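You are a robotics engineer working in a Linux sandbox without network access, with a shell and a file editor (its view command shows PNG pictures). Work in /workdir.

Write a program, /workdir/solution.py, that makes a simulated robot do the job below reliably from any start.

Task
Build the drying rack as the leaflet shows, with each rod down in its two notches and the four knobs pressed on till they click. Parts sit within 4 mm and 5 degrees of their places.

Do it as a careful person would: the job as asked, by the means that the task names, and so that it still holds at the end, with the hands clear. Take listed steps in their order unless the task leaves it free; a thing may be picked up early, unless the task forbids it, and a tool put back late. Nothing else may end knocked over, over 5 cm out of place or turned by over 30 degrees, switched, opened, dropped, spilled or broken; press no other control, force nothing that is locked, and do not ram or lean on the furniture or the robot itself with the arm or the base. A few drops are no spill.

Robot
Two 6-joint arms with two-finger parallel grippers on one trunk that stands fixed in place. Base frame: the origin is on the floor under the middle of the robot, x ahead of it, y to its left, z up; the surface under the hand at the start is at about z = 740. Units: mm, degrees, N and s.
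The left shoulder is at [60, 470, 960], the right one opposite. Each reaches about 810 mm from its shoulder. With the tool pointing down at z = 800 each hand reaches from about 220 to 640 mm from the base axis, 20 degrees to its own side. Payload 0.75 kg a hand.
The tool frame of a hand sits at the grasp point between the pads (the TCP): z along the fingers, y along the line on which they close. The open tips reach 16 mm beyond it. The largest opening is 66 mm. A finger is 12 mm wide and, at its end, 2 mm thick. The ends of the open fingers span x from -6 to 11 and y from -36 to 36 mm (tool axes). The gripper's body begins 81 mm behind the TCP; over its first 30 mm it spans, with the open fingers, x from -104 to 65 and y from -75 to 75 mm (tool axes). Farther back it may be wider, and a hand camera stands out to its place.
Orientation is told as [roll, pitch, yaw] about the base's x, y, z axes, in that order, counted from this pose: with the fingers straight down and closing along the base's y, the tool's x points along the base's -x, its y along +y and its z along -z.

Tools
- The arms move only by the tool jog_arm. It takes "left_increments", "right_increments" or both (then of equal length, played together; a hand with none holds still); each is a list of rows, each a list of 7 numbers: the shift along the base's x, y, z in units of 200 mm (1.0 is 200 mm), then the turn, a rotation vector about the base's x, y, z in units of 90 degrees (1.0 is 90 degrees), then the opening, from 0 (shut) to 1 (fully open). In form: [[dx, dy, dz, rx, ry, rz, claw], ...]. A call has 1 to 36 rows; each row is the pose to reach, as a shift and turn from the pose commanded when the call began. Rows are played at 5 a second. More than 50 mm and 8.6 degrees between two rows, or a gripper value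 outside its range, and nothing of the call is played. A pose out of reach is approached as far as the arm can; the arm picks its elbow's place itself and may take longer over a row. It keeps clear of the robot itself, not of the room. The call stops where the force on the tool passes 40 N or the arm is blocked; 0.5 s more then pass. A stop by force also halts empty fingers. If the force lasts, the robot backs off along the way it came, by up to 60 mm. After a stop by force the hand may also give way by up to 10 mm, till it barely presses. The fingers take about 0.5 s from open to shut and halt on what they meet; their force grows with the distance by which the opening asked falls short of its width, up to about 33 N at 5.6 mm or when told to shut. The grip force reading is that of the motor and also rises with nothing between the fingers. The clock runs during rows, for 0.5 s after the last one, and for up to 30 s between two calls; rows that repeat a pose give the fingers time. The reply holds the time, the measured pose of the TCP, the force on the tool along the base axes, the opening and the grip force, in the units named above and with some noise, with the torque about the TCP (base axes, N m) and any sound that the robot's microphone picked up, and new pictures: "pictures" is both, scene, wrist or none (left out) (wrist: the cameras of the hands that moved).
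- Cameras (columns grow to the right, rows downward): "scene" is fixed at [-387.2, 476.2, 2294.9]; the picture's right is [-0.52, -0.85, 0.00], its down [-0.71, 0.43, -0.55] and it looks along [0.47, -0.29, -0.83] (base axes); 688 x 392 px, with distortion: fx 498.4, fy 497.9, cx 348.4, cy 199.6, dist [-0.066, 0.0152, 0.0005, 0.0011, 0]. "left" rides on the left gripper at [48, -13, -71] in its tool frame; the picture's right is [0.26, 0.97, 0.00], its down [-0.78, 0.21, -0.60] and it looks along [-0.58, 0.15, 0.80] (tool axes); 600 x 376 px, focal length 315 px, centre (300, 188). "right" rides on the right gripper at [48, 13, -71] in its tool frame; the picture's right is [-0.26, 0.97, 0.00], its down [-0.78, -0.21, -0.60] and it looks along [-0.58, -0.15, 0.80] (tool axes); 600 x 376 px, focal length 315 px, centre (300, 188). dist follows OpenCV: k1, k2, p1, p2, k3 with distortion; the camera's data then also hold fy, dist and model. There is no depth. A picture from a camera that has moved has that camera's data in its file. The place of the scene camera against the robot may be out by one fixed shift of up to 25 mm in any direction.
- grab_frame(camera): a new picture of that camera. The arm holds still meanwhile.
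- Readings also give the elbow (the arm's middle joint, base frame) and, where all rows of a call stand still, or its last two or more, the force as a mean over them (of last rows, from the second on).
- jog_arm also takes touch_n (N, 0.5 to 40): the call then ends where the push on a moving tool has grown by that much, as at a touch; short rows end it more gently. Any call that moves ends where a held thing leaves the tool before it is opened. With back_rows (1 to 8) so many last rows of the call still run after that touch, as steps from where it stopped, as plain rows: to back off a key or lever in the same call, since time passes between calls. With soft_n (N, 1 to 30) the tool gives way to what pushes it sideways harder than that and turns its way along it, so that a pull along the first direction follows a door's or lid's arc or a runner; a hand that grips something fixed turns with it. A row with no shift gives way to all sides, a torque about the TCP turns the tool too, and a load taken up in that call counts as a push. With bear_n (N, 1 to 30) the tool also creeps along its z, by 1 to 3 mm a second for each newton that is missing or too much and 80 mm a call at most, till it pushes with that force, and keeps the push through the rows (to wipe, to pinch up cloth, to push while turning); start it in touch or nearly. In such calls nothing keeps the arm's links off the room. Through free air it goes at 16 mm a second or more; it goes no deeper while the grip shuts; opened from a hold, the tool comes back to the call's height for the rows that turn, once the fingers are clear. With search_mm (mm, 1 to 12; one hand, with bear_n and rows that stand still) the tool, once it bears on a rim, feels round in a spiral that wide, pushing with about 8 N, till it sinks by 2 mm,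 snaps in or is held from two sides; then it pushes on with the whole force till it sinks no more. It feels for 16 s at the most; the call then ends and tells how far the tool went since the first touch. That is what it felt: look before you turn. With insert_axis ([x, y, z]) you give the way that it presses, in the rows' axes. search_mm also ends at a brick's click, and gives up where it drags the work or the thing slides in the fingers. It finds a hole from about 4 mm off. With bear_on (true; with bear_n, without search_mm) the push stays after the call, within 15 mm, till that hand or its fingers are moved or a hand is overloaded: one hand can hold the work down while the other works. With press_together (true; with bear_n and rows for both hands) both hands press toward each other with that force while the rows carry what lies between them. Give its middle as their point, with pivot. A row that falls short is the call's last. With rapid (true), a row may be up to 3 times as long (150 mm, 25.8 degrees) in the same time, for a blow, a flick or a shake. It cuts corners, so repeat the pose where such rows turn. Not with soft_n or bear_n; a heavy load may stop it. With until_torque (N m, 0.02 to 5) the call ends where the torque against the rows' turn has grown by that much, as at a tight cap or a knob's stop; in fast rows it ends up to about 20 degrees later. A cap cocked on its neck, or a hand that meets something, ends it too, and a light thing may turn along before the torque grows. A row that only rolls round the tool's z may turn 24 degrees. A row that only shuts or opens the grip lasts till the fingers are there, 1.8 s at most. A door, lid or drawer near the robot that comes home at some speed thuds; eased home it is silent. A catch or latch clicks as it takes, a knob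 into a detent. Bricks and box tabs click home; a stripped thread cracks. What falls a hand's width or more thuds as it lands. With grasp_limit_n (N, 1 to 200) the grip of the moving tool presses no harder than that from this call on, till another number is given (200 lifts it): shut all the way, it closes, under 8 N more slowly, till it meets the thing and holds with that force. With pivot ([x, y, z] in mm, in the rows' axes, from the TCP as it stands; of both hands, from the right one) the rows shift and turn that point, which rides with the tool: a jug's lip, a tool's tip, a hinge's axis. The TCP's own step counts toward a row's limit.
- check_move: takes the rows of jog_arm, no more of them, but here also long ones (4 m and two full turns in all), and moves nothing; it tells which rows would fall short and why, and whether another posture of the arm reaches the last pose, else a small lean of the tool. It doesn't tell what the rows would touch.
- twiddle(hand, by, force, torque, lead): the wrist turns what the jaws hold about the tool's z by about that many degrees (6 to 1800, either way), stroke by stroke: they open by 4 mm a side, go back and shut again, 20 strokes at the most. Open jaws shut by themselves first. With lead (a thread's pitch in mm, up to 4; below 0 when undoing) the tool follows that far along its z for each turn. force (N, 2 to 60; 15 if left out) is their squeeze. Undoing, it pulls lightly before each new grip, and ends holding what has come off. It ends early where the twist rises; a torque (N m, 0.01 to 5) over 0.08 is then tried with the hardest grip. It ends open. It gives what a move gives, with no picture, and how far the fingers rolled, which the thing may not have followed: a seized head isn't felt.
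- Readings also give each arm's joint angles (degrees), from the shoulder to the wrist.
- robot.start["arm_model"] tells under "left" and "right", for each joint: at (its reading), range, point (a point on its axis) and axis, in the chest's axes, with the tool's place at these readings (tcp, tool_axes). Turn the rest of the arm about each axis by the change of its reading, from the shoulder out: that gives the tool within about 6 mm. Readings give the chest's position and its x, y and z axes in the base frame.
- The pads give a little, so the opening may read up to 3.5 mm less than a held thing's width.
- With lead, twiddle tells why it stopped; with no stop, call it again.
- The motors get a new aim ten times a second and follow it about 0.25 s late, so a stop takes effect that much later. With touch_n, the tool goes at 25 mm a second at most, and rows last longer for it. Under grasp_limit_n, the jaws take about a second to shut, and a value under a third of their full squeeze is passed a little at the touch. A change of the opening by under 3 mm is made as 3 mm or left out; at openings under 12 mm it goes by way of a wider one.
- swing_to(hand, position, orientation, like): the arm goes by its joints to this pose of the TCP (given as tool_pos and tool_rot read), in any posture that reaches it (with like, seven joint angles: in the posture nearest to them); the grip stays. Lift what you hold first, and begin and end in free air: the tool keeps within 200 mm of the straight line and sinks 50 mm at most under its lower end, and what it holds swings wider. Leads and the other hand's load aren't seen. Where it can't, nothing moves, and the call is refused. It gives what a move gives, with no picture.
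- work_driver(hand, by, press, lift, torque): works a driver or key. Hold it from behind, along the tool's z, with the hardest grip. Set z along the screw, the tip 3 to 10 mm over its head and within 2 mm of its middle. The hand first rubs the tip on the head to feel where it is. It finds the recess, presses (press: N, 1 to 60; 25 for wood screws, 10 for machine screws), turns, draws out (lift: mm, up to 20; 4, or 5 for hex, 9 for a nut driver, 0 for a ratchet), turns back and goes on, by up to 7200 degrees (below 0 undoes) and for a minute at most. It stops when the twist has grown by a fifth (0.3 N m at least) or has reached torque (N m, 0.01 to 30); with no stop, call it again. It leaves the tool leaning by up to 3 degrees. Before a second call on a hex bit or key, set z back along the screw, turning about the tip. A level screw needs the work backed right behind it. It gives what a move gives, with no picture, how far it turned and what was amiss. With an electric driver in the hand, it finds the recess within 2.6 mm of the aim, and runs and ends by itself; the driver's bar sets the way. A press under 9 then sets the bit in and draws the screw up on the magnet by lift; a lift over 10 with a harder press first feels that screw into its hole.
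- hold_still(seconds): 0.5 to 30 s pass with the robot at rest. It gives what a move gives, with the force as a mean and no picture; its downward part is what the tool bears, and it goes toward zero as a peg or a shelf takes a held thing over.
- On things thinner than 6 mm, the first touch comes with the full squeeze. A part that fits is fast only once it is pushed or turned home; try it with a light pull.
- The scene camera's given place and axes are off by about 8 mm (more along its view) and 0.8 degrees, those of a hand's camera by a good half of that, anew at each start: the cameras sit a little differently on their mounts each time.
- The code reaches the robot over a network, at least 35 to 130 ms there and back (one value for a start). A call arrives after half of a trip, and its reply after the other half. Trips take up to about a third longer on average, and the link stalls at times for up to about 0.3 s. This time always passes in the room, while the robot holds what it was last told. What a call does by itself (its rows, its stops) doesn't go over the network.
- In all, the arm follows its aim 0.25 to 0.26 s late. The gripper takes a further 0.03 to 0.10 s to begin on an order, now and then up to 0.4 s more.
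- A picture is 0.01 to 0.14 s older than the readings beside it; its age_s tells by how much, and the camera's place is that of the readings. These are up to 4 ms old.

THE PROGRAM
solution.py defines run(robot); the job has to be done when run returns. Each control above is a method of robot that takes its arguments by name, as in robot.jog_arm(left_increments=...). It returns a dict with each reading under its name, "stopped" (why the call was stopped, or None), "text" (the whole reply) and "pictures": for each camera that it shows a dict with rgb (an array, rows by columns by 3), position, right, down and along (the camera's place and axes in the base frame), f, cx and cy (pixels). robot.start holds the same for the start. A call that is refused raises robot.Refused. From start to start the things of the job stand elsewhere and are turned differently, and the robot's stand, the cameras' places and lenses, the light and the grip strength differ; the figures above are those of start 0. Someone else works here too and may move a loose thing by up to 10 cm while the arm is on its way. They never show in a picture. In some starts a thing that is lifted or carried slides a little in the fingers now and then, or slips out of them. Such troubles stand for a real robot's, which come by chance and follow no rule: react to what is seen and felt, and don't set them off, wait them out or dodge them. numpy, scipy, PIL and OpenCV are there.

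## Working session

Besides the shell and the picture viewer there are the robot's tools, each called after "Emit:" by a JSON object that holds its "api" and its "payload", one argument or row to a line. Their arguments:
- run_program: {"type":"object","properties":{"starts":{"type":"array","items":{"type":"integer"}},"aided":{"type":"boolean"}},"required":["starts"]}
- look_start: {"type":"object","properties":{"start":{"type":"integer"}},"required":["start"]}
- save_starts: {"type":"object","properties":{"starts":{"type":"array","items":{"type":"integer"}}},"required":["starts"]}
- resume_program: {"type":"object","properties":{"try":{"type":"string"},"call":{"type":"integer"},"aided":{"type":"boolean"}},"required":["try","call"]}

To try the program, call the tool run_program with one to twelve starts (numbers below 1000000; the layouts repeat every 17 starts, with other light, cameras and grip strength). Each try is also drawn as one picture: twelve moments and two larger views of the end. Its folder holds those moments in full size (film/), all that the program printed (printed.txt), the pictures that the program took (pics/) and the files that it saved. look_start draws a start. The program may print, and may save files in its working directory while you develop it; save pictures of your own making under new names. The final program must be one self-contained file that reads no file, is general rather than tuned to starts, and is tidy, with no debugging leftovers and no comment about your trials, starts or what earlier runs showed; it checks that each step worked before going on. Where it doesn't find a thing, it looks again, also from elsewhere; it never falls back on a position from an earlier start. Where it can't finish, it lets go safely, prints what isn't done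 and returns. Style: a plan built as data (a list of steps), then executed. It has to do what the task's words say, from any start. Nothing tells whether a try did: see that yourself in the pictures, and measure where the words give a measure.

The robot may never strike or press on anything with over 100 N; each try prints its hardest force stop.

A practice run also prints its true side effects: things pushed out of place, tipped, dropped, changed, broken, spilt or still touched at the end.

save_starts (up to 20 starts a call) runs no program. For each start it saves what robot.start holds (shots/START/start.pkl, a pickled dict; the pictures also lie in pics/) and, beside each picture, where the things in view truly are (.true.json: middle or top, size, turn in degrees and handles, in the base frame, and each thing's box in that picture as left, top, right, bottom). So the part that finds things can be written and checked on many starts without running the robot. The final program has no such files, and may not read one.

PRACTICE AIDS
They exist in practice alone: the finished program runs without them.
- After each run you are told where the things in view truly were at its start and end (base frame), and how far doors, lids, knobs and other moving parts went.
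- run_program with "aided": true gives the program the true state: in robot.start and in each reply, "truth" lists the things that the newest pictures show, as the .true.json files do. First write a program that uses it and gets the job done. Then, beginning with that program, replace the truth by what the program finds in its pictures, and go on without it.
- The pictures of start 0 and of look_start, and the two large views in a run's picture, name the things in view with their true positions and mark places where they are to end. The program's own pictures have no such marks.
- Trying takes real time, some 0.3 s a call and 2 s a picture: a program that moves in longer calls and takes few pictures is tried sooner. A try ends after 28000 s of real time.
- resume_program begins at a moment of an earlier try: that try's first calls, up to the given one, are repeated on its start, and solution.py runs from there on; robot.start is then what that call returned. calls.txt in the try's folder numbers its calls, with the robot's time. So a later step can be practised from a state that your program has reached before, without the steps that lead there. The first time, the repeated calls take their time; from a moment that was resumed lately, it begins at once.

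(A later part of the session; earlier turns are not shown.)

```bash
cd /workdir && cat src/s9.py dev/hooks.py dev/build.py
```

```text
from s8 import *


# ---------------------------------------------------------------- the plan

Step = namedtuple("Step", "action shape spot hand", defaults=(None, None, None))
CORNERS = ((1, -1), (-1, -1), (1, 1), (-1, 1))
HAND_AT = {1: "left", -1: "right"}
TRIES_PER_STEP = 7

PLAN = ([Step("get bearings"), Step("find the parts")]
        + [Step("fit", POST, corner, HAND_AT[corner[1]]) for corner in CORNERS]
        + [Step("fit", RAIL, side, HAND_AT[side]) for side in (-1, 1)]
        + [Step("fit", KNOB, corner, HAND_AT[corner[1]]) for corner in CORNERS]
        + [Step("fit", ROD, notch, "right") for notch in RAIL.NOTCHES[::-1]]
        + [Step("inspect the rack")])


def describe(step):
    return f"fit the {step.shape.name} at {step.spot}" if step.shape else step.action


class Builder:
    """Carries out the steps of the plan and checks each."""

    def __init__(self, robot):
        self.world = World()
        self.planner = Planner(self.world)
        self.driver = Driver(robot, self.world, self.planner)
        self.scout = Scout(self.world, self.planner, self.driver)
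        self.handler = Handler(self.world, self.planner, self.driver, self.scout)
        self.finished, self.fitted = set(), {}
        self.unsettled, self.clicks_before = False, 0

    def left_to_do(self):
        return [step for step in PLAN if step not in self.finished]

    def carry_out(self, step):
        if self.unsettled:
            self.recover()
        self.unsettled = True
        if step.action == "fit":
            self.fit(step)
        else:
            {"get bearings": self.scout.get_bearings, "find the parts": self.scout.survey,
             "inspect the rack": self.inspect}[step.action]()
        self.finished.add(step)
        self.unsettled = False

    def recover(self):
        """Gets both arms clear after a mishap, and finds out how things stand."""
        if self.world.base.frame is None:
            return
        for hand in HANDS:
            self.handler.feel_grip(hand)
        for hand in sorted(HANDS, key=lambda hand: self.world.held(hand) is not None):
            self.handler.get_clear(hand)
        self.scout.rest_both()
        self.scout.check_base()
        for hand in filter(self.world.held, HANDS):
            if self.handler.unseen > 1:
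                self.handler.set_down(self.world.held(hand))
            else:
                self.handler.check_grip(hand)
        self.scout.look_for_lost()

    def seat(self, step):
        """The frame of a part in its place, and the points where it goes in."""
        base = self.world.base.frame

        def fitted(shape, spot):
            return self.world.frame(self.fitted[shape, spot])

        if step.shape is POST:
            socket = BASE.SOCKETS[step.spot]
            return base @ pose(socket + Z * (BASE.TOP + POST.length / 2)), place(base, [socket + Z * BASE.RIM])
        if step.shape is KNOB:
            tips = place(fitted(POST, step.spot), [Z * POST.length / 2])
            return pose(tips[0] + Z * 0.4, base[:3, :3]), tips
        if step.shape is RAIL:
            tips = np.array([place(fitted(POST, (end, step.spot)), Z * POST.length / 2) for end in (-1, 1)])
            return pose(tips.mean(0) - Z * 20, turn(Z * bearing(tips[1] - tips[0]))), tips
        rails = [fitted(RAIL, side) for side in (-1, 1)]
        notches = np.array([place(rail, (step.spot * np.sign(rail[:3, 0] @ base[:3, 0]), 0, 4.8)) for rail in rails])
        return along(notches[1] - notches[0], notches.mean(0)), notches + 5 * Z

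    def misfit(self, step, part):
        """How far a part's ends are from their places."""
        frame = self.world.frame(part)
        goal = aligned(part.shape, frame, self.seat(step)[0])
        return np.linalg.norm(points_along(part.shape, frame) - points_along(part.shape, goal), axis=1).max()

    def line_up(self, step, part):
        """Brings a held part just over its seat, watched by the other hand; gives the tool's goal."""
        world, driver, depth = self.world, self.driver, FITTINGS[step.shape].depth

        def aim(height):
            seat, mouths = self.seat(step)
            tool = aligned(step.shape, world.frame(part), seat) @ inverse(part.frame)
            return shifted(tool, Z * (depth + height)), place(inverse(tool), mouths - Z * depth)

        targets = [mouth + Z * height for mouth in self.seat(step)[1] for height in (2, HOVER + 2, HOVER + 14)]
        self.handler.watch(part, targets, 2, depth + HOVER)
        driver.slide(step.hand, aim(9)[0], 4.0)
        driver.slide(step.hand, aim(4)[0], 2.0)
        for _ in range(3):
            self.scout.look(OTHER[step.hand])
            goal, points = aim(3)
            miss = place(goal, points) - place(driver.tool(step.hand), points)
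            if np.linalg.norm(miss[:, :2], axis=1).max() < 0.9:
                break
            driver.settle(step.hand, goal, points, 0.7, 2.0)
        return aim(-depth)[0]

    def let_down(self, step, part):
        """Lowers a held part into its seat; where it catches, it is lifted and lined up again."""
        world, driver, fitting = self.world, self.driver, FITTINGS[step.shape]
        for _ in range(3):
            self.handler.check_grip(step.hand)
            left = self.handler.lower(step.hand, self.line_up(step, part), fitting)
            world.loosen(world.base, world.play(world.base) / 25)
            if left < fitting.slack or driver.clicks > self.clicks_before:
                return
            driver.slide(step.hand, shifted(driver.tool(step.hand), Z * (fitting.depth + HOVER - left)), 4.0)
        raise Mishap(f"the {step.shape.name} does not go in")

    def check_seat(self, step, part):
        """Looks whether a part that has left the hand is in its seat, from more sides if in doubt."""
        world, seat = self.world, self.seat(step)[0]
        limit = FITTINGS[step.shape].slack + 0.5
        world.put(part, inverse(world.base.frame) @ seat, spread(1.0, 1.0), world.base)
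        supports = [self.scout.look(hand)[1].get(part, 0) for hand in (OTHER[step.hand], step.hand)]
        if self.driver.clicks > self.clicks_before or max(supports) > 0.75 and self.misfit(step, part) < limit - 0.8:
            return
        self.scout.rest(step.hand)
        world.put(part, inverse(world.base.frame) @ seat, spread(2.0, 2.0), world.base)
        supports = [matches.get(part, 0) for _, matches in self.scout.views(
            OTHER[step.hand], points_along(step.shape, seat), (170, 230, 300), (20, 35, 50), 3)]
        if max(supports, default=0) < 0.6:
            self.handler.lose(part, "is not in its seat")
        if self.misfit(step, part) > limit:
            world.attach(part, None)
            raise Mishap(f"the {step.shape.name} does not sit right")

    def put_in(self, step):
        """Fetches a part, leaves it in its seat and checks that it sits there."""
        handler, hand, fitting = self.handler, step.hand, FITTINGS[step.shape]
        self.scout.check_base()
        part = handler.fetch(step.shape, hand, alike(step.shape, self.seat(step)[0]))
        self.scout.check_base()
        handler.carry(part, alike(step.shape, self.seat(step)[0]), fitting.depth + HOVER)
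        self.clicks_before = self.driver.clicks
        try:
            self.let_down(step, part)
        except Mishap:
            if handler.holds(hand) and self.misfit(step, part) > fitting.slack:
                raise
        handler.let_go(hand, step.shape)
        self.check_seat(step, part)
        self.fitted[step.shape, step.spot] = part

    def fit(self, step):
        if (step.shape, step.spot) not in self.fitted:
            self.put_in(step)
        if step.shape is KNOB and self.driver.clicks == self.clicks_before:
            self.handler.press(step.hand, self.fitted[KNOB, step.spot], self.seat(step)[0])
            if self.driver.clicks == self.clicks_before:
                raise Mishap("the knob has not clicked")
        self.scout.rest_both(OTHER[step.hand])

    def inspect(self):
        """Measures the whole rack afresh; a rod that is out of its notches is laid in again."""
        world, supports = self.world, Counter()
        for part in self.fitted.values():
            world.loosen(part, spread(0.7, 0.5))
        for hand in HANDS:
            targets = place(world.base.frame, [(x, y * SIDE[hand], 200) for x in (-90, 0, 90) for y in (0, 130)])
            for _, matches in self.scout.views(hand, targets, (230, 300), (20, 35, 50), 3, 40.0):
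                supports |= Counter(matches)
            self.scout.rest(hand)
        for step in (step for step in PLAN if step.shape):
            part = self.fitted[step.shape, step.spot]
            if supports[part] < 0.55 or self.misfit(step, part) > 3.5:
                if step.shape is ROD:
                    self.finished.remove(step)
                    world.attach(self.fitted.pop((ROD, step.spot)), None)
                raise Mishap(f"the {step.shape.name} at {step.spot} is out of its place")

    def give_up(self):
        """Lays down what a hand still holds, and gets the hands clear."""
        for _ in range(3):
            try:
                self.recover()
                if self.handler.in_hand():
                    self.handler.set_down(self.handler.in_hand())
                    self.scout.rest_both()
                return
            except Mishap as mishap:
                print("While letting go:", mishap)


def run(robot):
    builder, tries = Builder(robot), Counter()
    while builder.left_to_do() and tries[builder.left_to_do()[0]] < TRIES_PER_STEP:
        step = builder.left_to_do()[0]
        tries[step] += 1
        try:
            builder.carry_out(step)
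        except Mishap as mishap:
            print(f"Trying again to {describe(step)}: {mishap}")
    if builder.left_to_do():
        builder.give_up()
        print("Not done:", "; ".join(map(describe, builder.left_to_do())))
    else:
        print("The rack is built.")
# ======== practice hooks
import sys,time,pickle,os,faulthandler,traceback,io,types,collections
sys.path.insert(0,'/workdir/dev')
import dbg
CONFIG={'last':None,'resume':None,'limit':3000}
_S=types.SimpleNamespace(**{k:v for k,v in globals().items()})
_m=types.ModuleType('sol'); sys.modules['sol']=_m
for _k,_v in list(globals().items()):
    if isinstance(_v,type) and _v.__module__==__name__: _v.__module__='sol'; setattr(_m,_k,_v)
_G={'n':0,'t0':time.time(),'log':None,'sim':0,'ring':collections.deque(maxlen=10),'truth':{},'robot':0.}
_SH={s.name:s for s in (BASE,LEAFLET,POST,RAIL,KNOB,ROD)}
def L(*a):
    if _G['log'] is None: _G['log']=open('dev.txt','w')
    print(f"[{_G['n']} {time.time()-_G['t0']:.0f}s]",*a,file=_G['log'],flush=True)
class _P(pickle.Pickler):
    def persistent_id(s,o):
        if any(o is v for v in _SH.values()): return o.name
        if o is _G.get('rob'): return 'robot'
class _U(pickle.Unpickler):
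    def persistent_load(s,p): return _G.get('rob') if p=='robot' else _SH[p]
def _dumps(o): b=io.BytesIO(); _P(b).dump(o); return b.getvalue()
def _load(f): return _U(open(f,'rb')).load()
def _f(v): return np.array2string(np.asarray(v,float),precision=1,suppress_small=True,max_line_width=200)
def _wrap(cls,name,before=None,after=None):
    f=getattr(cls,name)
    def g(s,*a,**k):
        c=before(s,*a,**k) if before else None; t=time.time(); r=f(s,*a,**k)
        if after: after(s,r,time.time()-t,*a,**k)
        return r
    setattr(cls,name,g)
def _call(s,r,dt,control,**k):
    _G['n']+=1; _G['robot']+=dt
    if time.time()-_G['t0']>CONFIG['limit']-60: raise SystemError('time limit')
    for t in r.get('truth',[]) or []: pass
    if r.get('truth'): _G['truth']=r['truth']
    if control=='grab_frame': _G['ring'].append((_G['n'],k['camera'],_dumps(s.world),r['pictures'][k['camera']])); return
    _G['sim']=r['time_s']; _G['last']=r; h=k.get('hand') or ('left' if 'left_increments' in k else 'right')
    extra=[l for l in r['text'].split('\n') if "joints allow" not in l and not l.startswith(("left_","right_",'chest','time_s','stops so far'))]
    L(f"  {control[:3]} {h[0]} {len(k.get(h+'_increments',[]))}r",_f(origin(s.tool(h))),'F',_f(r[h+'_contact_force']),'gap',r[h+'_finger_gap'],f'push {s.push[h]:.0f}' if s.push[h] else '',*extra)
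_wrap(Driver,'call',None,_call)
def _play0(s,h,aims): _G['j0']=(s.world.arms[h].joints.copy(),None if s.aim[h] is None else s.aim[h].copy(),_G['sim'])
def _play1(s,r,dt,h,aims):
    with open('joints.pkl','ab') as f: pickle.dump((_G['n'],h,_G['j0'],np.array(aims),s.world.arms[h].joints.copy(),s.push[h],bool(s.world.held(h)),_G['sim'],dt,_G['last'][h+'_contact_force']),f)
_wrap(Driver,'play',_play0,_play1)
def _look(s,r,dt,name):
    pic,m=r; w=s.world; txt=' '.join(f'{b.shape.name[:3]}{w.bodies.index(b)-7}:{v:.2f}' for b,v in m.items())
    L(f'  look {name}',txt)
    for h in HANDS:
        p=w.held(h)
        if p in m: L('    held',_f(origin(p.frame)),_f(p.frame[:3,:3]@p.shape.axis*57.3),'sd vs base',_f(np.sqrt(w.uncertainty(p,w.base).diagonal())))
    os.makedirs('ov',exist_ok=True); cv2.imwrite(f"ov/{_G['n']:04d}.jpg",dbg.overlay(_S,w,pic,f"{_G['n']} {name[0]} {txt}"),[1,88])
_wrap(Driver,'look',None,_look)
_wrap(Driver,'travel',None,lambda s,r,dt,h,g,*a: L(f' travel {h} {r}',_f(g),'err',_f(s.world.arms[h].posture()-g),f'{dt:.1f}s'))
_wrap(Driver,'settle',None,lambda s,r,dt,h,g,pts,*a: L(f' settle {h} miss',_f((place(g,pts)-place(s.tool(h),pts)).ravel()),_f(step_to(s.tool(h),g)[3:])))
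_wrap(World,'find_parts',None,lambda s,r,dt,*a: L(f' found {dt:.1f}s',*[f"\n     {p.shape.name}{s.bodies.index(p)-7} {_f(origin(p.frame))} {_f(p.frame[:3,2]*10)}" for p in r]))
_wrap(World,'forget',lambda s,p: L(' FORGET',p.shape.name,s.bodies.index(p)-7))
_wrap(Handler,'take',lambda s,h,p,c: L(f'TAKE {h} {p.shape.name}{s.world.bodies.index(p)-7} cost {c.cost:.1f} q',_f(c.joints),'part',_f(origin(s.world.frame(p))),_f(s.world.frame(p)[:3,2]*10)))
_wrap(Handler,'lower',lambda s,h,g,f: L('LOWER',_f(step_to(g,s.driver.tool(h))),'goal',_f(origin(g))),lambda s,r,dt,h,g,f: L(f'LOWERED left {r:.1f}',_f(step_to(g,s.driver.tool(h)))))
_wrap(Handler,'press',lambda s,*a: L('PRESS'))
_wrap(Handler,'set_down',lambda s,*a: L('SETDOWN'))
_wrap(Builder,'misfit',None,lambda s,r,dt,st,p: L(f'MISFIT {p.shape.name} {r:.1f}'))
_wrap(Planner,'meeting',None,lambda s,r,dt,*a,**k: L(f' meeting {dt:.1f}s',*((f'{r.cost:.1f}',_f(r.giver_joints),_f(r.choice.joints),_f(origin(r.choice.tool))) if r else [None])))
_wrap(Scout,'study_knob',None,lambda s,r,dt,k: L('STUDIED',_f(origin(k.frame)),_f(k.frame[:3,2]*10)))
def _init(s,*a):
    Exception.__init__(s,*a); L('MISHAP',*a); print(_G['n'],end=' ')
    pickle.dump(list(_G['ring']),open(f"ring{_G['n']}.pkl",'wb'))
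Mishap.__init__=_init
def _save(b):
    lens={h:(p.rgb,p.tones,p.classes,p.hiding,p.scene) for h,p in b.planner.lenses.items()}
    for p in b.planner.lenses.values(): p.rgb=p.tones=p.classes=p.hiding=p.scene=None
    open(f"state{_G['n']}.pkl",'wb').write(_dumps(b))
    for h,p in b.planner.lenses.items(): p.rgb,p.tones,p.classes,p.hiding,p.scene=lens[h]
def _report(b):
    w=b.world
    for (sh,spot),p in list(b.fitted.items())[-1:]:
        f=inverse(w.base.frame)@w.frame(p); L('   fitted',sh.name,spot,_f(origin(f)),_f(f[:3,:3]@sh.axis*57.3))
def _step(s,st):
    _G['b']=s; _save(s); L('STEP',PLAN.index(st),describe(st),'base',s.world.base.frame is not None and _f(origin(s.world.base.frame)),f"sim {_G['sim']:.0f} robot {_G['robot']:.0f}s")
    if CONFIG['last'] is not None and PLAN.index(st)>CONFIG['last']: raise SystemError('last step')
_wrap(Builder,'carry_out',_step,lambda s,r,dt,st:_report(s))
_run=run
def run(robot):
    global Builder
    exec(CONFIG.get('code',''),globals())
    faulthandler.dump_traceback_later(CONFIG['limit'],exit=True,file=open('watchdog.txt','w')); _G['rob']=robot; _G['t0']=time.time()
    try:
        if CONFIG['resume']:
            b=_load(CONFIG['resume']); _G['n']=int(CONFIG['resume'].split('state')[-1][:-4]); b.driver.take_in(robot.start); Builder=lambda robot: b
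        _run(robot)
    except Exception:
        L(traceback.format_exc()); print(traceback.format_exc()[-300:])
    print('calls',_G['n'],'real',round(time.time()-_G['t0']),'robot',round(_G['robot']),'sim',_G['sim'])
    faulthandler.cancel_dump_traceback_later()
# python3 build.py [final] : concatenates src/s*.py (+ dev hooks) into solution.py
import sys,re,glob
out=''
for f in sorted(glob.glob('/workdir/src/s[0-9].py')):
    out+=re.sub(r'^from s\d import \*\n','',open(f).read(),flags=re.M)
if 'final' not in sys.argv: out+='\n\n'+open('/workdir/dev/hooks.py').read()+'\nCONFIG.update('+(sys.argv[1] if len(sys.argv)>1 else '{}')+')\n'
open('/workdir/solution.py','w').write(out); compile(out,'s','exec'); print(len(out.split('\n')),'lines')
```

```bash
cd /workdir && ls runs | grep 017 && cat dev/p.sh dev/ov.py dev/ring.py && for s in 0 1 4 5 8 11 13 15; do echo "== $s"; grep -h MISHAP runs/017_start$s/dev.txt | cut -c1-120 | head -12; done
```

```text
017_start0
017_start1
017_start11
017_start13
017_start15
017_start4
017_start5
017_start8
#!/bin/bash
awk -v a=$2 -v b=$3 '{n=substr($1,2)+0} /^\[/ && n>=a && n<=b' /workdir/runs/$1/dev.txt | cut -c1-${4:-130}
# ov.py run n1 n2 ... [cols=3] : montage of overlays
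import sys,cv2; sys.path.insert(0,'/workdir/dev'); import dbg
run=sys.argv[1]; a=sys.argv[2:]; kw=dict(x.split('=') for x in a if '=' in x)
ims=[]
for n in a:
    if '=' in n: continue
    r=run
    if ':' in n: r,n=n.split(':')
    im=cv2.imread(f'/workdir/runs/{r}/ov/{int(n):04d}.jpg')
    if 'crop' in kw: x0,y0,x1,y1=map(int,kw['crop'].split(',')); im=im[y0:y1,x0:x1]
    ims.append(im)
dbg.mont(ims,int(kw.get('cols',2)),'/workdir/pics/ov.png',float(kw.get('sc',1)))
import sys,pickle,types,io; sys.path.insert(0,'/workdir/src'); sys.path.insert(0,'/workdir/dev')
import importlib,glob
S=importlib.import_module(sorted(glob.glob('/workdir/src/s[0-9].py'))[-1][-5:-3]); sys.modules['sol']=S
import dbg,numpy as np,cv2
SH={s.name:s for s in (S.BASE,S.LEAFLET,S.POST,S.RAIL,S.KNOB,S.ROD)}
class U(pickle.Unpickler):
    def persistent_load(s,p): return None if p=='robot' else SH[p]
def ring(run,n): return {k:(name,w,shot) for k,name,w,shot in pickle.load(open(f'/workdir/runs/{run}/ring{n}.pkl','rb'))}
def world(b): return U(io.BytesIO(b)).load()
def state(run,n): return U(open(f'/workdir/runs/{run}/state{n}.pkl','rb')).load()
== 0
[556 1282s] MISHAP the other hand does not make out the rod
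[589 1356s] MISHAP the rod is not in its seat
[748 1694s] MISHAP no hand can get hold of a rod
[750 1695s] MISHAP no hand can get hold of a rod
[752 1697s] MISHAP no hand can get hold of a rod
[754 1699s] MISHAP no hand can get hold of a rod
[756 1700s] MISHAP no hand can get hold of a rod
[758 1702s] MISHAP no hand can get hold of a rod
[760 1704s] MISHAP no hand can get hold of a rod
== 1
[395 911s] MISHAP a knob is not where it was
[608 1400s] MISHAP the rod does not go in
[842 1871s] MISHAP the rod does not go in
== 4
[42 90s] MISHAP the base is not where it was
[622 1349s] MISHAP the rod does not sit right
[821 1749s] MISHAP the post at (-1, 1) is out of its place
[836 1780s] MISHAP the post at (-1, 1) is out of its place
[851 1810s] MISHAP the post at (-1, 1) is out of its place
[866 1841s] MISHAP the post at (-1, 1) is out of its place
[881 1871s] MISHAP the post at (1, 1) is out of its place
[896 1900s] MISHAP the post at (1, 1) is out of its place
[911 1930s] MISHAP the post at (1, 1) is out of its place
== 5
== 8
[139 355s] MISHAP the left arm was stopped: stopped in row 17 (left hand): the held thing left the tool; the commanded p
[139 355s] MISHAP the post has slipped out
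[240 575s] MISHAP no hand can get hold of a post
[242 577s] MISHAP no hand can get hold of a post
[244 580s] MISHAP no hand can get hold of a post
[246 583s] MISHAP no hand can get hold of a post
[248 586s] MISHAP no hand can get hold of a post
[250 588s] MISHAP no hand can get hold of a post
[252 591s] MISHAP no hand can get hold of a post
== 11
== 13
== 15
[697 1548s] MISHAP the right arm has no free way
[737 1636s] MISHAP the post at (-1, -1) is out of its place
[752 1668s] MISHAP the post at (-1, -1) is out of its place
[767 1699s] MISHAP the post at (-1, -1) is out of its place
[782 1729s] MISHAP the post at (-1, -1) is out of its place
[797 1763s] MISHAP the post at (-1, -1) is out of its place
[813 1796s] MISHAP the post at (-1, -1) is out of its place
[828 1827s] MISHAP the post at (-1, -1) is out of its place
```

```bash
cd /workdir && dev/p.sh 017_start1 565 612 150
```

```text
[565 1306s]   jog r 3r [550.9   8.1 953.3] F [-0.6 -0.4  0.7] gap 10.6 
[565 1306s]  settle right miss [-0.1  0.1 -2.1 -1.9  0.1 -1.5] [0.1 0.  0.4]
[566 1307s]   look left bas-2:0.98 lea-1:1.00 rai4:0.90 rai5:0.68 kno6:1.00 rod11:0.95
[566 1307s]     held [ 4.3  0.1 12.2] [-55.5  -0.1  14.2] sd vs base [0.2 0.2 0.3 0.1 1.  0.1]
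[567 1308s]   jog r 3r [549.9   8.7 951.8] F [-2.  -3.8 -0.4] gap 10.6 
[567 1308s]  settle right miss [ 0.2 -0.6 -1.  -0.1 -0.6  0.5] [ 0.3 -0.4  0.1]
[568 1309s]   look left bas-2:0.98 lea-1:1.00 rai4:0.91 rai5:0.65 kno6:1.00 rod11:0.95
[568 1309s]     held [ 4.3  0.1 12.2] [-55.5  -0.1  14.2] sd vs base [0.2 0.2 0.3 0.1 1.  0.1]
[568 1309s] LOWER [-0.   0.7 12.3 -0.3 -0.  -0. ] goal [549.9   8.1 939.5]
[569 1311s]   jog r 5r [550.2   9.1 946.1] F [0.5 0.5 1.5] gap 10.6 
[570 1315s]   jog r 5r [550.8   9.6 943.6] F [1.6 0.8 3.3] gap 10.6 
[571 1318s]   jog r 4r [551.7   9.8 943.7] F [-0.6 -0.9  4.7] gap 10.6 
[572 1321s]   jog r 4r [551.9   9.1 944. ] F [-1.  -1.4  8.5] gap 10.6 push 3
[573 1324s]   jog r 4r [551.8   9.3 943.9] F [-1.4 -2.4  3. ] gap 10.6 
[573 1324s] LOWERED left 4.0 [ 1.9  1.2  4.4  0.4 -0.  -0.3]
[574 1328s]   jog r 8r [551.3  10.9 963.6] F [ 0.8 -0.3 -1.5] gap 10.6 
[575 1329s]   look right bas-2:0.96 lea-1:0.67 pos2:0.96 rod11:0.91
[575 1329s]     held [ 4.2  0.1 12.1] [-55.8  -0.2  12.9] sd vs base [0.8 1.  0.5 0.4 1.1 0.9]
[576 1330s]   jog l 3r [ 424.7   41.6 1161. ] F [ 2.2 -4.8  1.2] gap 65.9 
[576 1330s]  travel left True [ -61.9   19.7   58.  -139.7  -69.7  -55.7] err [ 0.  -0.   0.   0.   0.3  0.2] 1.3s
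[577 1331s]   look left bas-2:0.94 lea-1:1.00 pos3:0.89 rai4:0.92 rai5:0.73 kno6:0.95 kno9:1.00 rod11:0.95
[577 1331s]     held [ 4.   0.  12.6] [-55.7  -0.4  13.2] sd vs base [0.3 0.3 0.4 0.2 1.1 0.2]
[578 1337s]   jog l 27r [ 591.9  105.3 1019.2] F [ 2.3 -1.3  0.3] gap 65.9 
[578 1337s]  travel left True [ -18.7   55.7   29.2  -63.1   80.7 -157. ] err [ 0.  -0.5  1.   0.  -0.6  0.7] 6.2s
[579 1337s]   look left bas-2:0.95 pos1:0.97 rai4:0.92 rai5:0.91 rod11:0.82 rod13:0.98
[579 1337s]     held [ 5.6 -0.1 12.4] [-55.7  -0.8  13.2] sd vs base [0.4 0.3 0.4 0.2 1.8 0.2]
[580 1339s]   jog r 5r [550.   10.1 955.6] F [-0.4 -0.2  0.8] gap 10.6 
[581 1341s]   jog r 4r [550.6   9.9 950.9] F [-0.6 -0.3  0.8] gap 10.6 
[582 1341s]   look left bas-2:0.94 pos1:0.94 rai4:0.96 rai5:0.95 rod11:0.79 rod13:0.98
[582 1341s]     held [ 5.5 -0.1 12.3] [-55.7  -0.8  13.2] sd vs base [0.3 0.2 0.4 0.2 1.8 0.1]
[583 1343s]   jog r 3r [549.5  10.2 948.2] F [ 1.   2.  -2.1] gap 10.6 
[584 1345s]   jog r 3r [549.5  10.2 948.6] F [ 2.3  2.7 -1. ] gap 10.6 
[585 1347s]   jog r 3r [549.4  10.1 949. ] F [ 2.   2.6 -1. ] gap 10.6 
[586 1348s]   jog r 3r [549.4  10.1 949.4] F [ 2.6  2.5 -1.1] gap 10.6 
[587 1349s]   jog r 3r [549.5  10.1 949.9] F [ 1.7  2.7 -1.8] gap 10.6 
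[588 1351s]   jog r 3r [549.5  10.1 950.2] F [ 1.1  1.8 -1.2] gap 10.6 
[588 1351s]  settle right miss [ 0.3 -0.2  1.1  0.7 -0.2  2. ] [ 0.2 -0.8 -0.1]
[589 1351s]   look left bas-2:0.97 pos1:1.00 rai4:0.93 rai5:0.92 rod11:0.71 rod13:0.97
[589 1351s]     held [ 5.3 -0.1 12.4] [-55.7  -0.8  13.2] sd vs base [0.3 0.2 0.4 0.2 1.8 0.1]
[589 1351s] LOWER [-0.4  0.4 10.3 -0.3 -0.   0.1] goal [550.    9.7 939.8]
[590 1354s]   jog r 5r [550.2  10.4 946.3] F [1.4 0.8 3.1] gap 10.6 
[591 1357s]   jog r 5r [550.9  10.7 944.2] F [0.3 0.9 3.7] gap 10.6 
[592 1359s]   jog r 4r [551.4  11.  944.1] F [-1.7 -4.2  5.3] gap 10.6 
[593 1362s]   jog r 4r [551.6  10.4 944.2] F [-1.  -1.2  4.9] gap 10.6 push 3
[594 1365s]   jog r 4r [551.4  11.5 944.3] F [-0.1  0.1  2.8] gap 10.6 
[594 1365s] LOWERED left 4.3 [ 1.4  1.9  4.4  0.9  0.3 -0.5]
[595 1369s]   jog r 8r [551.   13.2 964.5] F [ 0.2  0.3 -2. ] gap 10.6 
[596 1370s]   look right bas-2:0.93 lea-1:0.66 pos2:0.96 rod11:0.92
[596 1370s]     held [ 5.3 -0.1 12.4] [-55.7  -0.8  13.3] sd vs base [0.9 1.  0.6 0.4 1.8 1. ]
[597 1371s]   jog l 3r [ 591.4  106.3 1018.2] F [-5.   2.4 -0.1] gap 65.9 
[597 1371s]  travel left True [ -18.6   55.7   29.2  -63.1   80.8 -157. ] err [ 0.  -0.2  0.7  0.  -0.4  0.4] 1.5s
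[598 1372s]   look left bas-2:0.94 pos1:0.94 rai4:0.95 rai5:0.90 rod11:0.84 rod13:1.00
[598 1372s]     held [ 5.2  0.  12.4] [-56.   -0.6  12. ] sd vs base [0.3 0.2 0.3 0.1 1.8 0.1]
[599 1379s]   jog l 27r [ 425.9   42.4 1159. ] F [ 1.4 -5.3  1.9] gap 65.9 
[599 1379s]  travel left True [ -61.9   19.7   58.1 -139.7  -69.6  -55.7] err [ 0.   0.3 -0.2 -0.  -0.   0. ] 7.1s
[600 1380s]   look left bas-2:0.94 pos3:0.94 rai4:0.88 rai5:0.73 kno6:1.00 kno9:1.00 rod11:0.94
[600 1380s]     held [ 4.8  0.  12.4] [-56.1  -0.5  11.9] sd vs base [0.2 0.2 0.2 0.1 1.8 0.1]
[601 1382s]   jog r 5r [550.7  10.3 956.4] F [1.3 0.  1.6] gap 10.6 
[602 1383s]   jog r 4r [550.6  10.1 953. ] F [-2.3 -1.8  1.1] gap 10.6 
[603 1384s]   look left bas-2:0.98 lea-1:1.00 pos3:0.94 rai4:0.92 rai5:0.70 kno6:1.00 kno9:0.95 rod11:0.90
[603 1384s]     held [ 4.7  0.  12.4] [-56.1  -0.4  11.8] sd vs base [0.2 0.2 0.3 0.1 1.8 0.1]
[603 1384s] LOWER [ 0.   0.9 13.  -0.2 -0.  -0. ] goal [550.4   9.5 939.9]
[604 1386s]   jog r 5r [550.9  11.  946.1] F [1.4 2.  1.6] gap 10.6 
[605 1389s]   jog r 5r [550.6  10.8 944.7] F [0.3 0.8 2.3] gap 10.6 
[606 1392s]   jog r 4r [550.8  11.9 944.4] F [-1.9 -2.6  5.6] gap 10.6 push 3
[607 1395s]   jog r 4r [550.8  11.9 945.4] F [ 2.9  3.4 -1.2] gap 10.6 
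[607 1395s] LOWERED left 4.5 [ 0.4  2.3  5.5  0.4 -0.1  0.1]
[608 1400s]   jog r 8r [550.8  13.2 964.3] F [ 0.3  0.1 -2.6] gap 10.6 
[608 1400s] MISHAP the rod does not go in
[608 1400s] MISFIT rod 25.4
[608 1400s] STEP 12 fit the rod at 64.0 base [497.4   5.6 740. ] sim 1121 robot 1288s
[609 1403s]   jog r 11r [ 550.9   14.6 1003.3] F [ 1.   0.8 -2.8] gap 10.6 
[610 1411s]   jog l 34r [ 332.1  470.7 1094.3] F [ 1.7 -0.8  0.5] gap 65.9 
[610 1411s]  travel left True [  0. -28. 112.   0.  78.   0.] err [ 0.3  0.2 -0.2 -0.2  0.2  0.4] 8.2s
[611 1416s]   jog r 20r [ 332.  -467.2 1093.8] F [2.2 0.5 1.2] gap 10.6 
[611 1416s]  travel right True [  0. -28. 112.   0.  78.   0.] err [ 0.6 -0.   0.1 -0.  -0.1  0.5] 5.1s
[612 1417s]   look scene bas-2:0.80 lea-1:1.00
```

```bash
cd /workdir && python3 dev/ov.py 017_start1 577 579 589 603 cols=2 && dev/p.sh 017_start1 612 650 130 | grep -v "travel\|held"
```

```text
[612 1417s]   look scene bas-2:0.80 lea-1:1.00
[613 1417s]   look right bas-2:0.97 rod10:1.00 rod11:0.78 rod12:1.00 rod14:1.00
[614 1418s]   look scene bas-2:0.77 lea-1:1.00
[615 1419s]   look scene bas-2:0.82 lea-1:1.00
[616 1426s]   jog r 25r [550.5  11.  968. ] F [-2.9 -3.6 -0.2] gap 10.6 
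[617 1426s]   look right bas-2:0.96 lea-1:0.66 pos2:0.96 rod11:0.97
[618 1434s]   jog l 29r [ 424.4   40.5 1161.1] F [-1.6  3.4 -1.9] gap 65.9 
[619 1434s]   look left bas-2:0.94 lea-1:1.00 pos3:0.89 rai4:0.88 rai5:0.70 kno6:1.00 rod11:0.93
[620 1438s]   jog l 16r [ 582.7  169.4 1034.3] F [-0.8 -0.2  0.6] gap 65.9 
[621 1439s]   look left bas-2:0.96 pos1:1.00 rai4:0.70 rai5:0.98 kno6:1.00 rod11:0.86
[622 1441s]   jog r 5r [550.4   9.4 955.7] F [ 0.4 -0.6  0.3] gap 10.6 
[623 1442s]   jog r 4r [549.6  10.9 951.2] F [-0.4  0.   0.7] gap 10.6 
[624 1443s]   look left bas-2:0.96 pos1:1.00 rai4:0.80 rai5:1.00 kno6:1.00 rod11:0.86
[625 1444s]   jog r 3r [550.    9.5 950.2] F [0.6 0.4 0.7] gap 10.6 
[626 1446s]   jog r 3r [550.    9.4 949.8] F [0.5 0.1 0.6] gap 10.6 
[627 1447s]   jog r 3r [549.7   9.8 949.5] F [ 0.3 -0.5  0.4] gap 10.6 
[628 1448s]   jog r 3r [550.    8.5 949. ] F [-0.9 -2.  -0.6] gap 10.6 
[629 1450s]   jog r 3r [549.7   8.9 948.9] F [ 1.3  2.9 -2.3] gap 10.6 
[630 1451s]   jog r 3r [549.5   9.1 949.5] F [ 1.2  1.6 -1.5] gap 10.6 
[630 1451s]  settle right miss [ 0.5  0.1 -0.4  0.2  0.1  3.6] [ 0.9 -0.1  0.1]
[631 1452s]   look left bas-2:0.96 pos1:1.00 rai4:0.78 rai5:1.00 kno6:0.98 rod11:0.84
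[631 1452s] LOWER [-0.3  0.  10.4 -0.8 -0.  -0.1] goal [549.9   9.1 939.2]
[632 1453s]   jog r 5r [549.9   9.5 941.9] F [-0.7 -0.7  0.7] gap 10.6 
[633 1456s]   jog r 4r [550.2  10.  939.8] F [ 5.   4.5 -1.3] gap 10.6 
[634 1458s]   jog r 3r [550.2   9.9 940. ] F [ 3.2  4.7 -1.3] gap 10.6 
[635 1461s]   jog r 4r [550.7   9.7 939.9] F [0.  1.  3.8] gap 10.6 push 3
[636 1464s]   jog r 4r [550.2  10.8 939.8] F [-0.6 -1.5  1.4] gap 10.6 
[636 1464s] LOWERED left 0.6 [ 0.3  1.7  0.6  0.1 -0.1  0.1]
[637 1466s]   jog r 3r [550.1  10.8 939.5] F [-0.8 -0.5  1.1] gap 25.6 
[638 1467s]   jog r 8r [511.9   2.  960.8] F [ 2.9  4.1 -2. ] gap 25.6 
[639 1468s]   look left bas-2:0.95 pos1:1.00 rai4:0.84 rai5:0.96 kno6:1.00 rod11:0.86
[640 1468s]   look right bas-2:0.95 lea-1:0.68 rai5:0.87 kno6:0.98 rod11:0.95
[640 1468s] MISFIT rod 1.0
[641 1472s]   jog l 23r [ 331.6  470.8 1093.6] F [1.9 0.  1.1] gap 65.9 
[642 1475s]   jog r 22r [ 332.9 -468.2 1094.8] F [2.2 0.  0.6] gap 25.6 
[642 1475s]    fitted rod 64.0 [ 63.9   1.  192.8] [-0.  57.3  0.1]
[642 1475s] STEP 13 fit the rod at 32.0 base [497.3   5.3 740. ] sim 1185 robot 1362s
[643 1476s]   look scene bas-2:0.81 lea-1:1.00
[643 1476s] TAKE right rod12 cost 0.9 q [ 33.3  35.3  98.8 -14.6  34.1  44.4] part [ 477.6 -230.   755.4] [10.  0.  0.]
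[644 1479s]   jog r 14r [ 466.9 -228.5  811.7] F [-2.8 -1.3  0.9] gap 25.6 
[645 1479s]   look right rod10:1.00 rod12:0.99 rod13:1.00 rod14:1.00
[646 1480s]   jog r 6r [ 474.3 -229.   782. ] F [-2.2 -1.5  0.8] gap 25.6 
[646 1480s]  settle right miss [-0.4 -1.   0.1] [-0.2 -0.  -0.1]
[647 1481s]   look right rod10:1.00 rod12:1.00 rod13:1.00
[648 1482s]   jog r 6r [ 478.1 -228.8  767.9] F [-3.3 -0.7  1.3] gap 25.6 
[649 1483s]   jog r 3r [ 478.  -230.   768.1] F [-2.2 -1.9  0.4] gap 25.6 
[649 1483s]  settle right miss [-0.4 -0.   0.3] [ 0.2 -0.4  0. ]
[650 1484s]   jog r 3r [ 478.1 -230.   768.1] F [-1.5 -0.7  1. ] gap 10.6 
```

View /workdir/pics/ov.png

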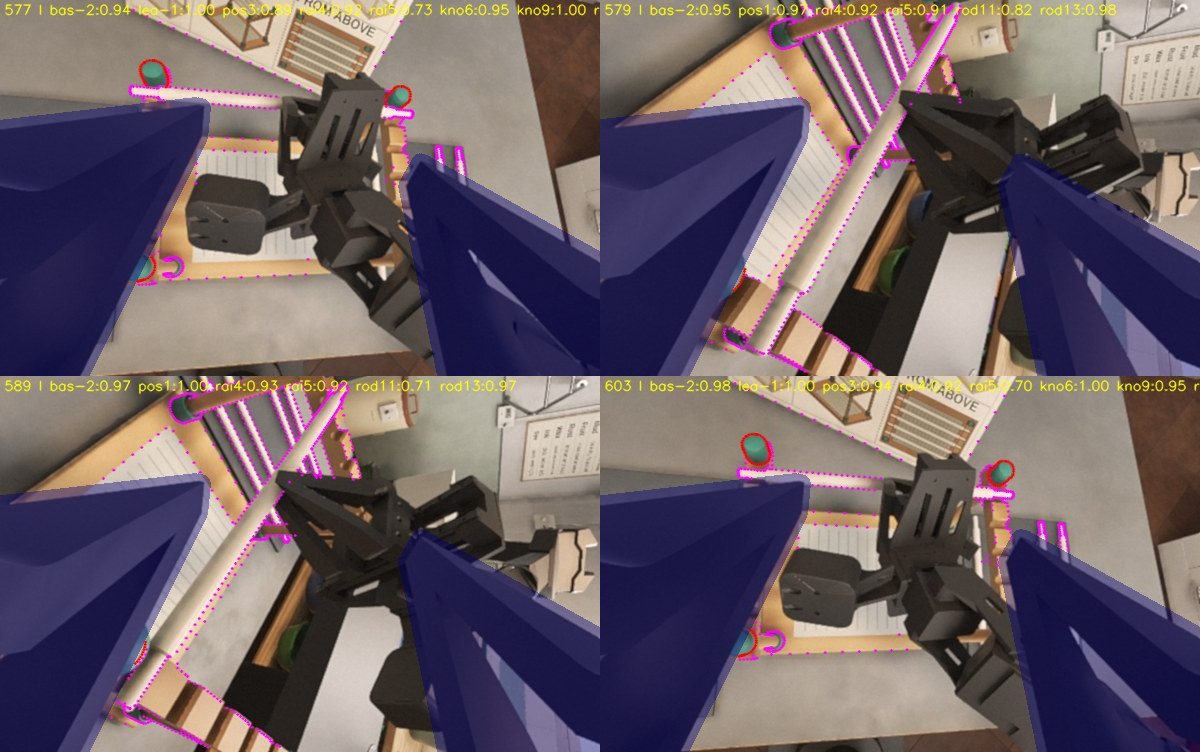

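```bash
cd /workdir && dev/p.sh 017_start4 596 626 140 | grep -v "travel"; echo; dev/p.sh 017_start15 690 700 150
```

```text
[596 1303s]   jog r 5r [377.  -52.1 959.4] F [-0.4  0.4  1.1] gap 10.5 
[597 1303s]   look left bas-2:0.93 lea-1:0.68 pos1:0.95 pos2:0.75 pos3:0.90 rai4:0.86 rai5:0.71 kno7:0.90 kno9:1.00 rod14:0.65
[597 1303s]     held [12.9  0.  13. ] [-57.3  -1.4   0.9] sd vs base [0.9 0.6 0.5 0.2 1.8 0.4]
[598 1305s]   jog r 3r [380.5 -50.7 954.8] F [-0.4 -0.2  0.8] gap 10.5 
[599 1306s]   jog r 3r [380.7 -49.7 955.1] F [ 3.2  4.9 -0.3] gap 10.5 
[600 1307s]   jog r 3r [380.9 -50.  955.5] F [ 1.8  3.5 -0.6] gap 10.5 
[601 1308s]   jog r 3r [380.9 -49.9 956.4] F [3.4 5.1 0.2] gap 10.5 
[601 1308s]  settle right miss [0.  0.3 1.7 0.  0.3 0.8] [-0.3  1.1  0. ]
[602 1309s]   look left bas-2:0.96 lea-1:0.67 pos1:0.96 pos2:1.00 pos3:1.00 rai4:0.92 rai5:0.92 kno7:0.97 kno9:1.00 rod14:0.99
[602 1309s]     held [ 6.9 -0.2 12.9] [-57.3  -0.5   0.2] sd vs base [1.  0.6 0.6 0.2 2.4 0.3]
[603 1310s]   jog r 3r [381.9 -54.  956.8] F [2.9 4.5 0.3] gap 10.5 
[604 1312s]   jog r 3r [381.6 -54.8 956.6] F [ 2.1  2.6 -0.5] gap 10.5 
[604 1312s]  settle right miss [ 0.1 -0.3 -0.4 -0.1 -0.3  1.6] [0.4 0.3 0. ]
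[605 1312s]   look left bas-2:0.96 lea-1:0.89 pos1:1.00 pos2:1.00 pos3:0.98 rai4:0.92 rai5:0.96 kno7:0.97 kno9:1.00 rod14:0.97
[605 1312s]     held [ 6.7 -0.2 12.6] [-57.3  -0.5   0.2] sd vs base [1.  0.5 0.5 0.2 2.4 0.3]
[605 1312s] LOWER [-0.2  0.7 11.7 -0.4 -0.  -0.1] goal [381.8 -55.4 945. ]
[606 1314s]   jog r 5r [381.1 -53.7 953.3] F [ 2.6  4.9 -0.3] gap 10.5 
[607 1318s]   jog r 5r [381.2 -54.7 949.7] F [3.2 5.5 0.3] gap 10.5 
[608 1321s]   jog r 5r [383.2 -53.9 947.5] F [1.9 1.6 6.7] gap 10.5 
[609 1324s]   jog r 4r [382.1 -55.  947.4] F [-1.  -1.4  7.6] gap 10.5 
[610 1326s]   jog r 4r [382.4 -54.6 947.3] F [-1.1 -2.6  2.5] gap 10.5 push 3
[611 1329s]   jog r 4r [382.3 -54.5 947.6] F [-1.6 -3.   3. ] gap 10.5 
[611 1329s] LOWERED left 2.3 [ 0.5  0.9  2.6  0.1 -0.   0. ]
[612 1331s]   jog r 3r [382.5 -54.5 946.1] F [-0.3 -1.   0.6] gap 25.6 
[613 1332s]   jog r 8r [369.2 -55.4 988.8] F [ 0.2  0.1 -2.3] gap 25.6 
[614 1333s]   look left bas-2:0.95 lea-1:0.86 pos1:0.96 pos2:1.00 pos3:0.95 rai4:0.82 rai5:1.00 kno7:1.00 kno9:1.00 rod14:0.95
[615 1333s]   look right bas-2:0.98 rai4:0.80 kno7:1.00 rod14:0.94
[615 1333s] MISFIT rod 8.0
[616 1336s]   jog r 16r [ 332.2 -469.1 1092.9] F [1.8 0.2 0.6] gap 25.6 
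[617 1339s]   jog l 14r [ 340.5   48.  1026.3] F [-2.   1.6 -0.1] gap 65.5 
[618 1339s]   look left bas-2:0.94 lea-1:0.67 pos2:0.97 pos3:0.95 rai4:0.89 rai5:0.94 kno7:1.00 kno8:0.89 rod10:1.00 rod14:0.90
[619 1343s]   jog l 27r [ 434.6   53.  1018.9] F [-2.4  1.2  0. ] gap 65.5 
[620 1344s]   look left bas-2:0.93 pos0:1.00 pos1:1.00 pos2:0.97 rai4:0.88 rai5:0.96 kno7:1.00 kno9:1.00 rod14:0.98
[621 1348s]   jog l 28r [ 279.6  -16.7 1032.2] F [ 0.6 -3.2 -0.9] gap 65.5 
[622 1349s]   look left bas-2:0.96 lea-1:0.57 pos2:1.00 pos3:1.00 rai4:0.93 rai5:1.00 rod10:1.00 rod12:0.96 rod14:1.00
[622 1349s] MISFIT rod 8.0
[622 1349s] MISHAP the rod does not sit right
[622 1349s] STEP 12 fit the rod at 64.0 base [323.3 -64.6 740. ] sim 1120 robot 1241s
[623 1352s]   jog l 19r [ 332.9  469.1 1093.5] F [2.4 0.8 0.7] gap 65.5 
[624 1353s]   look scene bas-2:0.89
[625 1354s]   look scene bas-2:0.89
[625 1354s] TAKE right rod14 cost 0.6 q [ 56.2  28.   72.8 -11.8  69.2 -33.3] part [386.4 -59.4 936.6] [-0.5 10.   0.3]
[626 1356s]   jog r 16r [371.1 -55.9 992.3] F [-2.8 -3.5 -1.1] gap 25.6 

[690 1539s]   look right rod10:1.00
[691 1540s]   jog r 6r [ 422.7 -284.8  779.2] F [0.  0.2 1.4] gap 25.7 
[691 1540s]  settle right miss [-1.5 -0.1 -1.1] [-0.1  0.1 -0.1]
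[692 1540s]   look right rod10:1.00
[693 1542s]   jog r 6r [ 414.4 -283.9  767. ] F [0.8 0.6 1.4] gap 25.7 
[693 1542s]  settle right miss [-0.2 -1.1 -1.2] [-0.1  0.  -0. ]
[694 1543s]   jog r 3r [ 414.3 -283.8  766.6] F [2.8 0.2 6.7] gap 10.5 
[695 1546s]   jog r 7r [ 414.7 -283.6  806.5] F [ 0.1 -0.6 -2.9] gap 10.5 
[696 1547s]   look right bas-2:1.00 rod10:1.00
[696 1547s]     held [-14.6   0.1   4.7] [-49.5  -0.  -28.8] sd vs base [1.2 0.4 1.1 1.  1.7 0.4]
[697 1547s]   look scene bas-2:0.88 lea-1:1.00
[697 1548s]  travel right False [ 65.9  23.3 125.6  39.7 -66.8  69.6] err [-43.5  17.7 -42.6 -29.  150.9 -51.4] 0.3s
[697 1548s]  travel right False [ 65.9  23.3 125.6  39.7 -66.8  69.6] err [-43.5  17.7 -42.6 -29.  150.9 -51.4] 0.2s
[697 1548s] MISHAP the right arm has no free way
[697 1548s] STEP 16 fit the rod at -64.0 base [442.1 -81.3 740. ] sim 1245 robot 1429s
[697 1548s]  travel right False [  0. -28. 112.   0.  78.   0.] err [ 22.4  69.  -29.1  10.8   6.1  18.2] 0.2s
[698 1553s]   jog r 16r [ 332.  -471.9 1092.7] F [ 1.8 -0.1  1.4] gap 10.5 
[698 1553s]  travel right True [  0. -28. 112.   0.  78.   0.] err [-0.4  0.   0.3  0.  -0.2 -0.4] 5.2s
[699 1554s]   look scene bas-2:0.88 lea-1:1.00
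[700 1554s]   look right bas-2:0.89 pos0:0.97 rai5:0.83 rod10:0.76
[700 1554s]     held [-14.5  -0.    4.4] [-49.2  -0.1 -29.4] sd vs base [1.4 0.5 1.5 0.7 1.7 0.8]
```

```bash
cd /workdir && dev/p.sh 017_start4 806 822 190 | grep -v "travel\|jog" | uniq | head -30; echo; dev/p.sh 017_start15 722 738 190 | grep  "look\|MISH"; python3 dev/ov.py 017_start15 $(dev/p.sh 017_start15 722 737 | grep "look" | sed 's/\[\([0-9]*\).*/\1/') cols=3 sc=0.8
```

```text
[806 1717s]    fitted rod -64.0 [-64.4  -0.8 192.6] [ 0.2 57.3  0.2]
[806 1717s] STEP 17 inspect the rack base [323.9 -64.5 740. ] sim 1412 robot 1600s
[808 1720s]   look left bas-2:0.98 pos0:0.94 pos2:1.00 rai4:0.93 rai5:0.90 kno7:0.98 kno9:1.00 rod10:0.96 rod11:1.00 rod12:0.92 rod13:0.99 rod14:0.99
[810 1725s]   look left bas-2:0.91 lea-1:0.96 rai4:0.86 kno7:0.88 kno9:1.00 rod10:0.96 rod12:0.90 rod13:0.96
[812 1729s]   look left bas-2:0.98 pos2:1.00 pos3:1.00 rai4:0.83 kno7:0.95 kno9:1.00 rod10:0.75 rod11:0.96 rod12:0.99 rod13:0.99 rod14:0.90
[816 1737s]   look right lea-1:0.96 rai4:0.94 rai5:0.87 kno6:0.97 kno8:1.00 rod10:1.00 rod11:0.82 rod12:0.99 rod13:1.00 rod14:1.00
[818 1741s]   look right pos3:0.89 rai4:0.85 rai5:0.88 kno6:0.97 kno8:0.97 rod10:0.99 rod11:0.95 rod12:0.99 rod13:0.99 rod14:1.00
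[820 1746s]   look right bas-2:0.96 lea-1:1.00 pos0:0.96 pos2:0.92 rai5:0.94 kno6:1.00 kno8:0.96 rod10:0.92 rod11:1.00 rod12:1.00 rod13:1.00 rod14:1.00
[821 1749s] MISFIT post 0.8
[821 1749s] MISFIT post 1.1
[821 1749s] MISFIT post 0.8
[821 1749s] MISHAP the post at (-1, 1) is out of its place
[821 1749s] STEP 17 inspect the rack base [323.9 -64.5 740. ] sim 1452 robot 1631s
[822 1750s]   look scene bas-2:0.90

[724 1610s]   look left rai4:0.88 rai5:0.91 kno6:0.93 kno9:1.00 rod10:0.98 rod11:0.89 rod12:0.94 rod13:0.93 rod14:0.84
[726 1615s]   look left bas-2:0.98 lea-1:0.40 rai4:0.91 kno6:1.00 kno9:1.00 rod10:0.97 rod11:0.95 rod12:0.99 rod14:1.00
[728 1619s]   look left bas-2:0.99 lea-1:0.77 pos0:1.00 pos2:0.96 rai4:0.81 rai5:0.86 kno6:1.00 rod11:0.97 rod13:1.00 rod14:0.98
[732 1626s]   look right bas-2:0.92 lea-1:0.60 pos0:0.89 rai5:0.93 kno7:0.99 kno8:1.00 rod10:0.97 rod11:0.92 rod12:0.97 rod13:0.97 rod14:1.00
[734 1631s]   look right rai4:0.85 rai5:0.89 kno7:1.00 kno8:0.95 rod10:0.97 rod11:1.00 rod12:0.98 rod13:0.78 rod14:0.98
[736 1633s]   look right bas-2:0.96 lea-1:0.56 pos0:0.95 rai4:0.84 rai5:0.94 kno7:0.97 kno8:1.00 rod10:1.00 rod11:1.00 rod12:1.00 rod13:1.00 rod14:1.00
[737 1636s] MISHAP the post at (-1, -1) is out of its place
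[738 1636s]   look scene bas-2:0.85 lea-1:1.00
```

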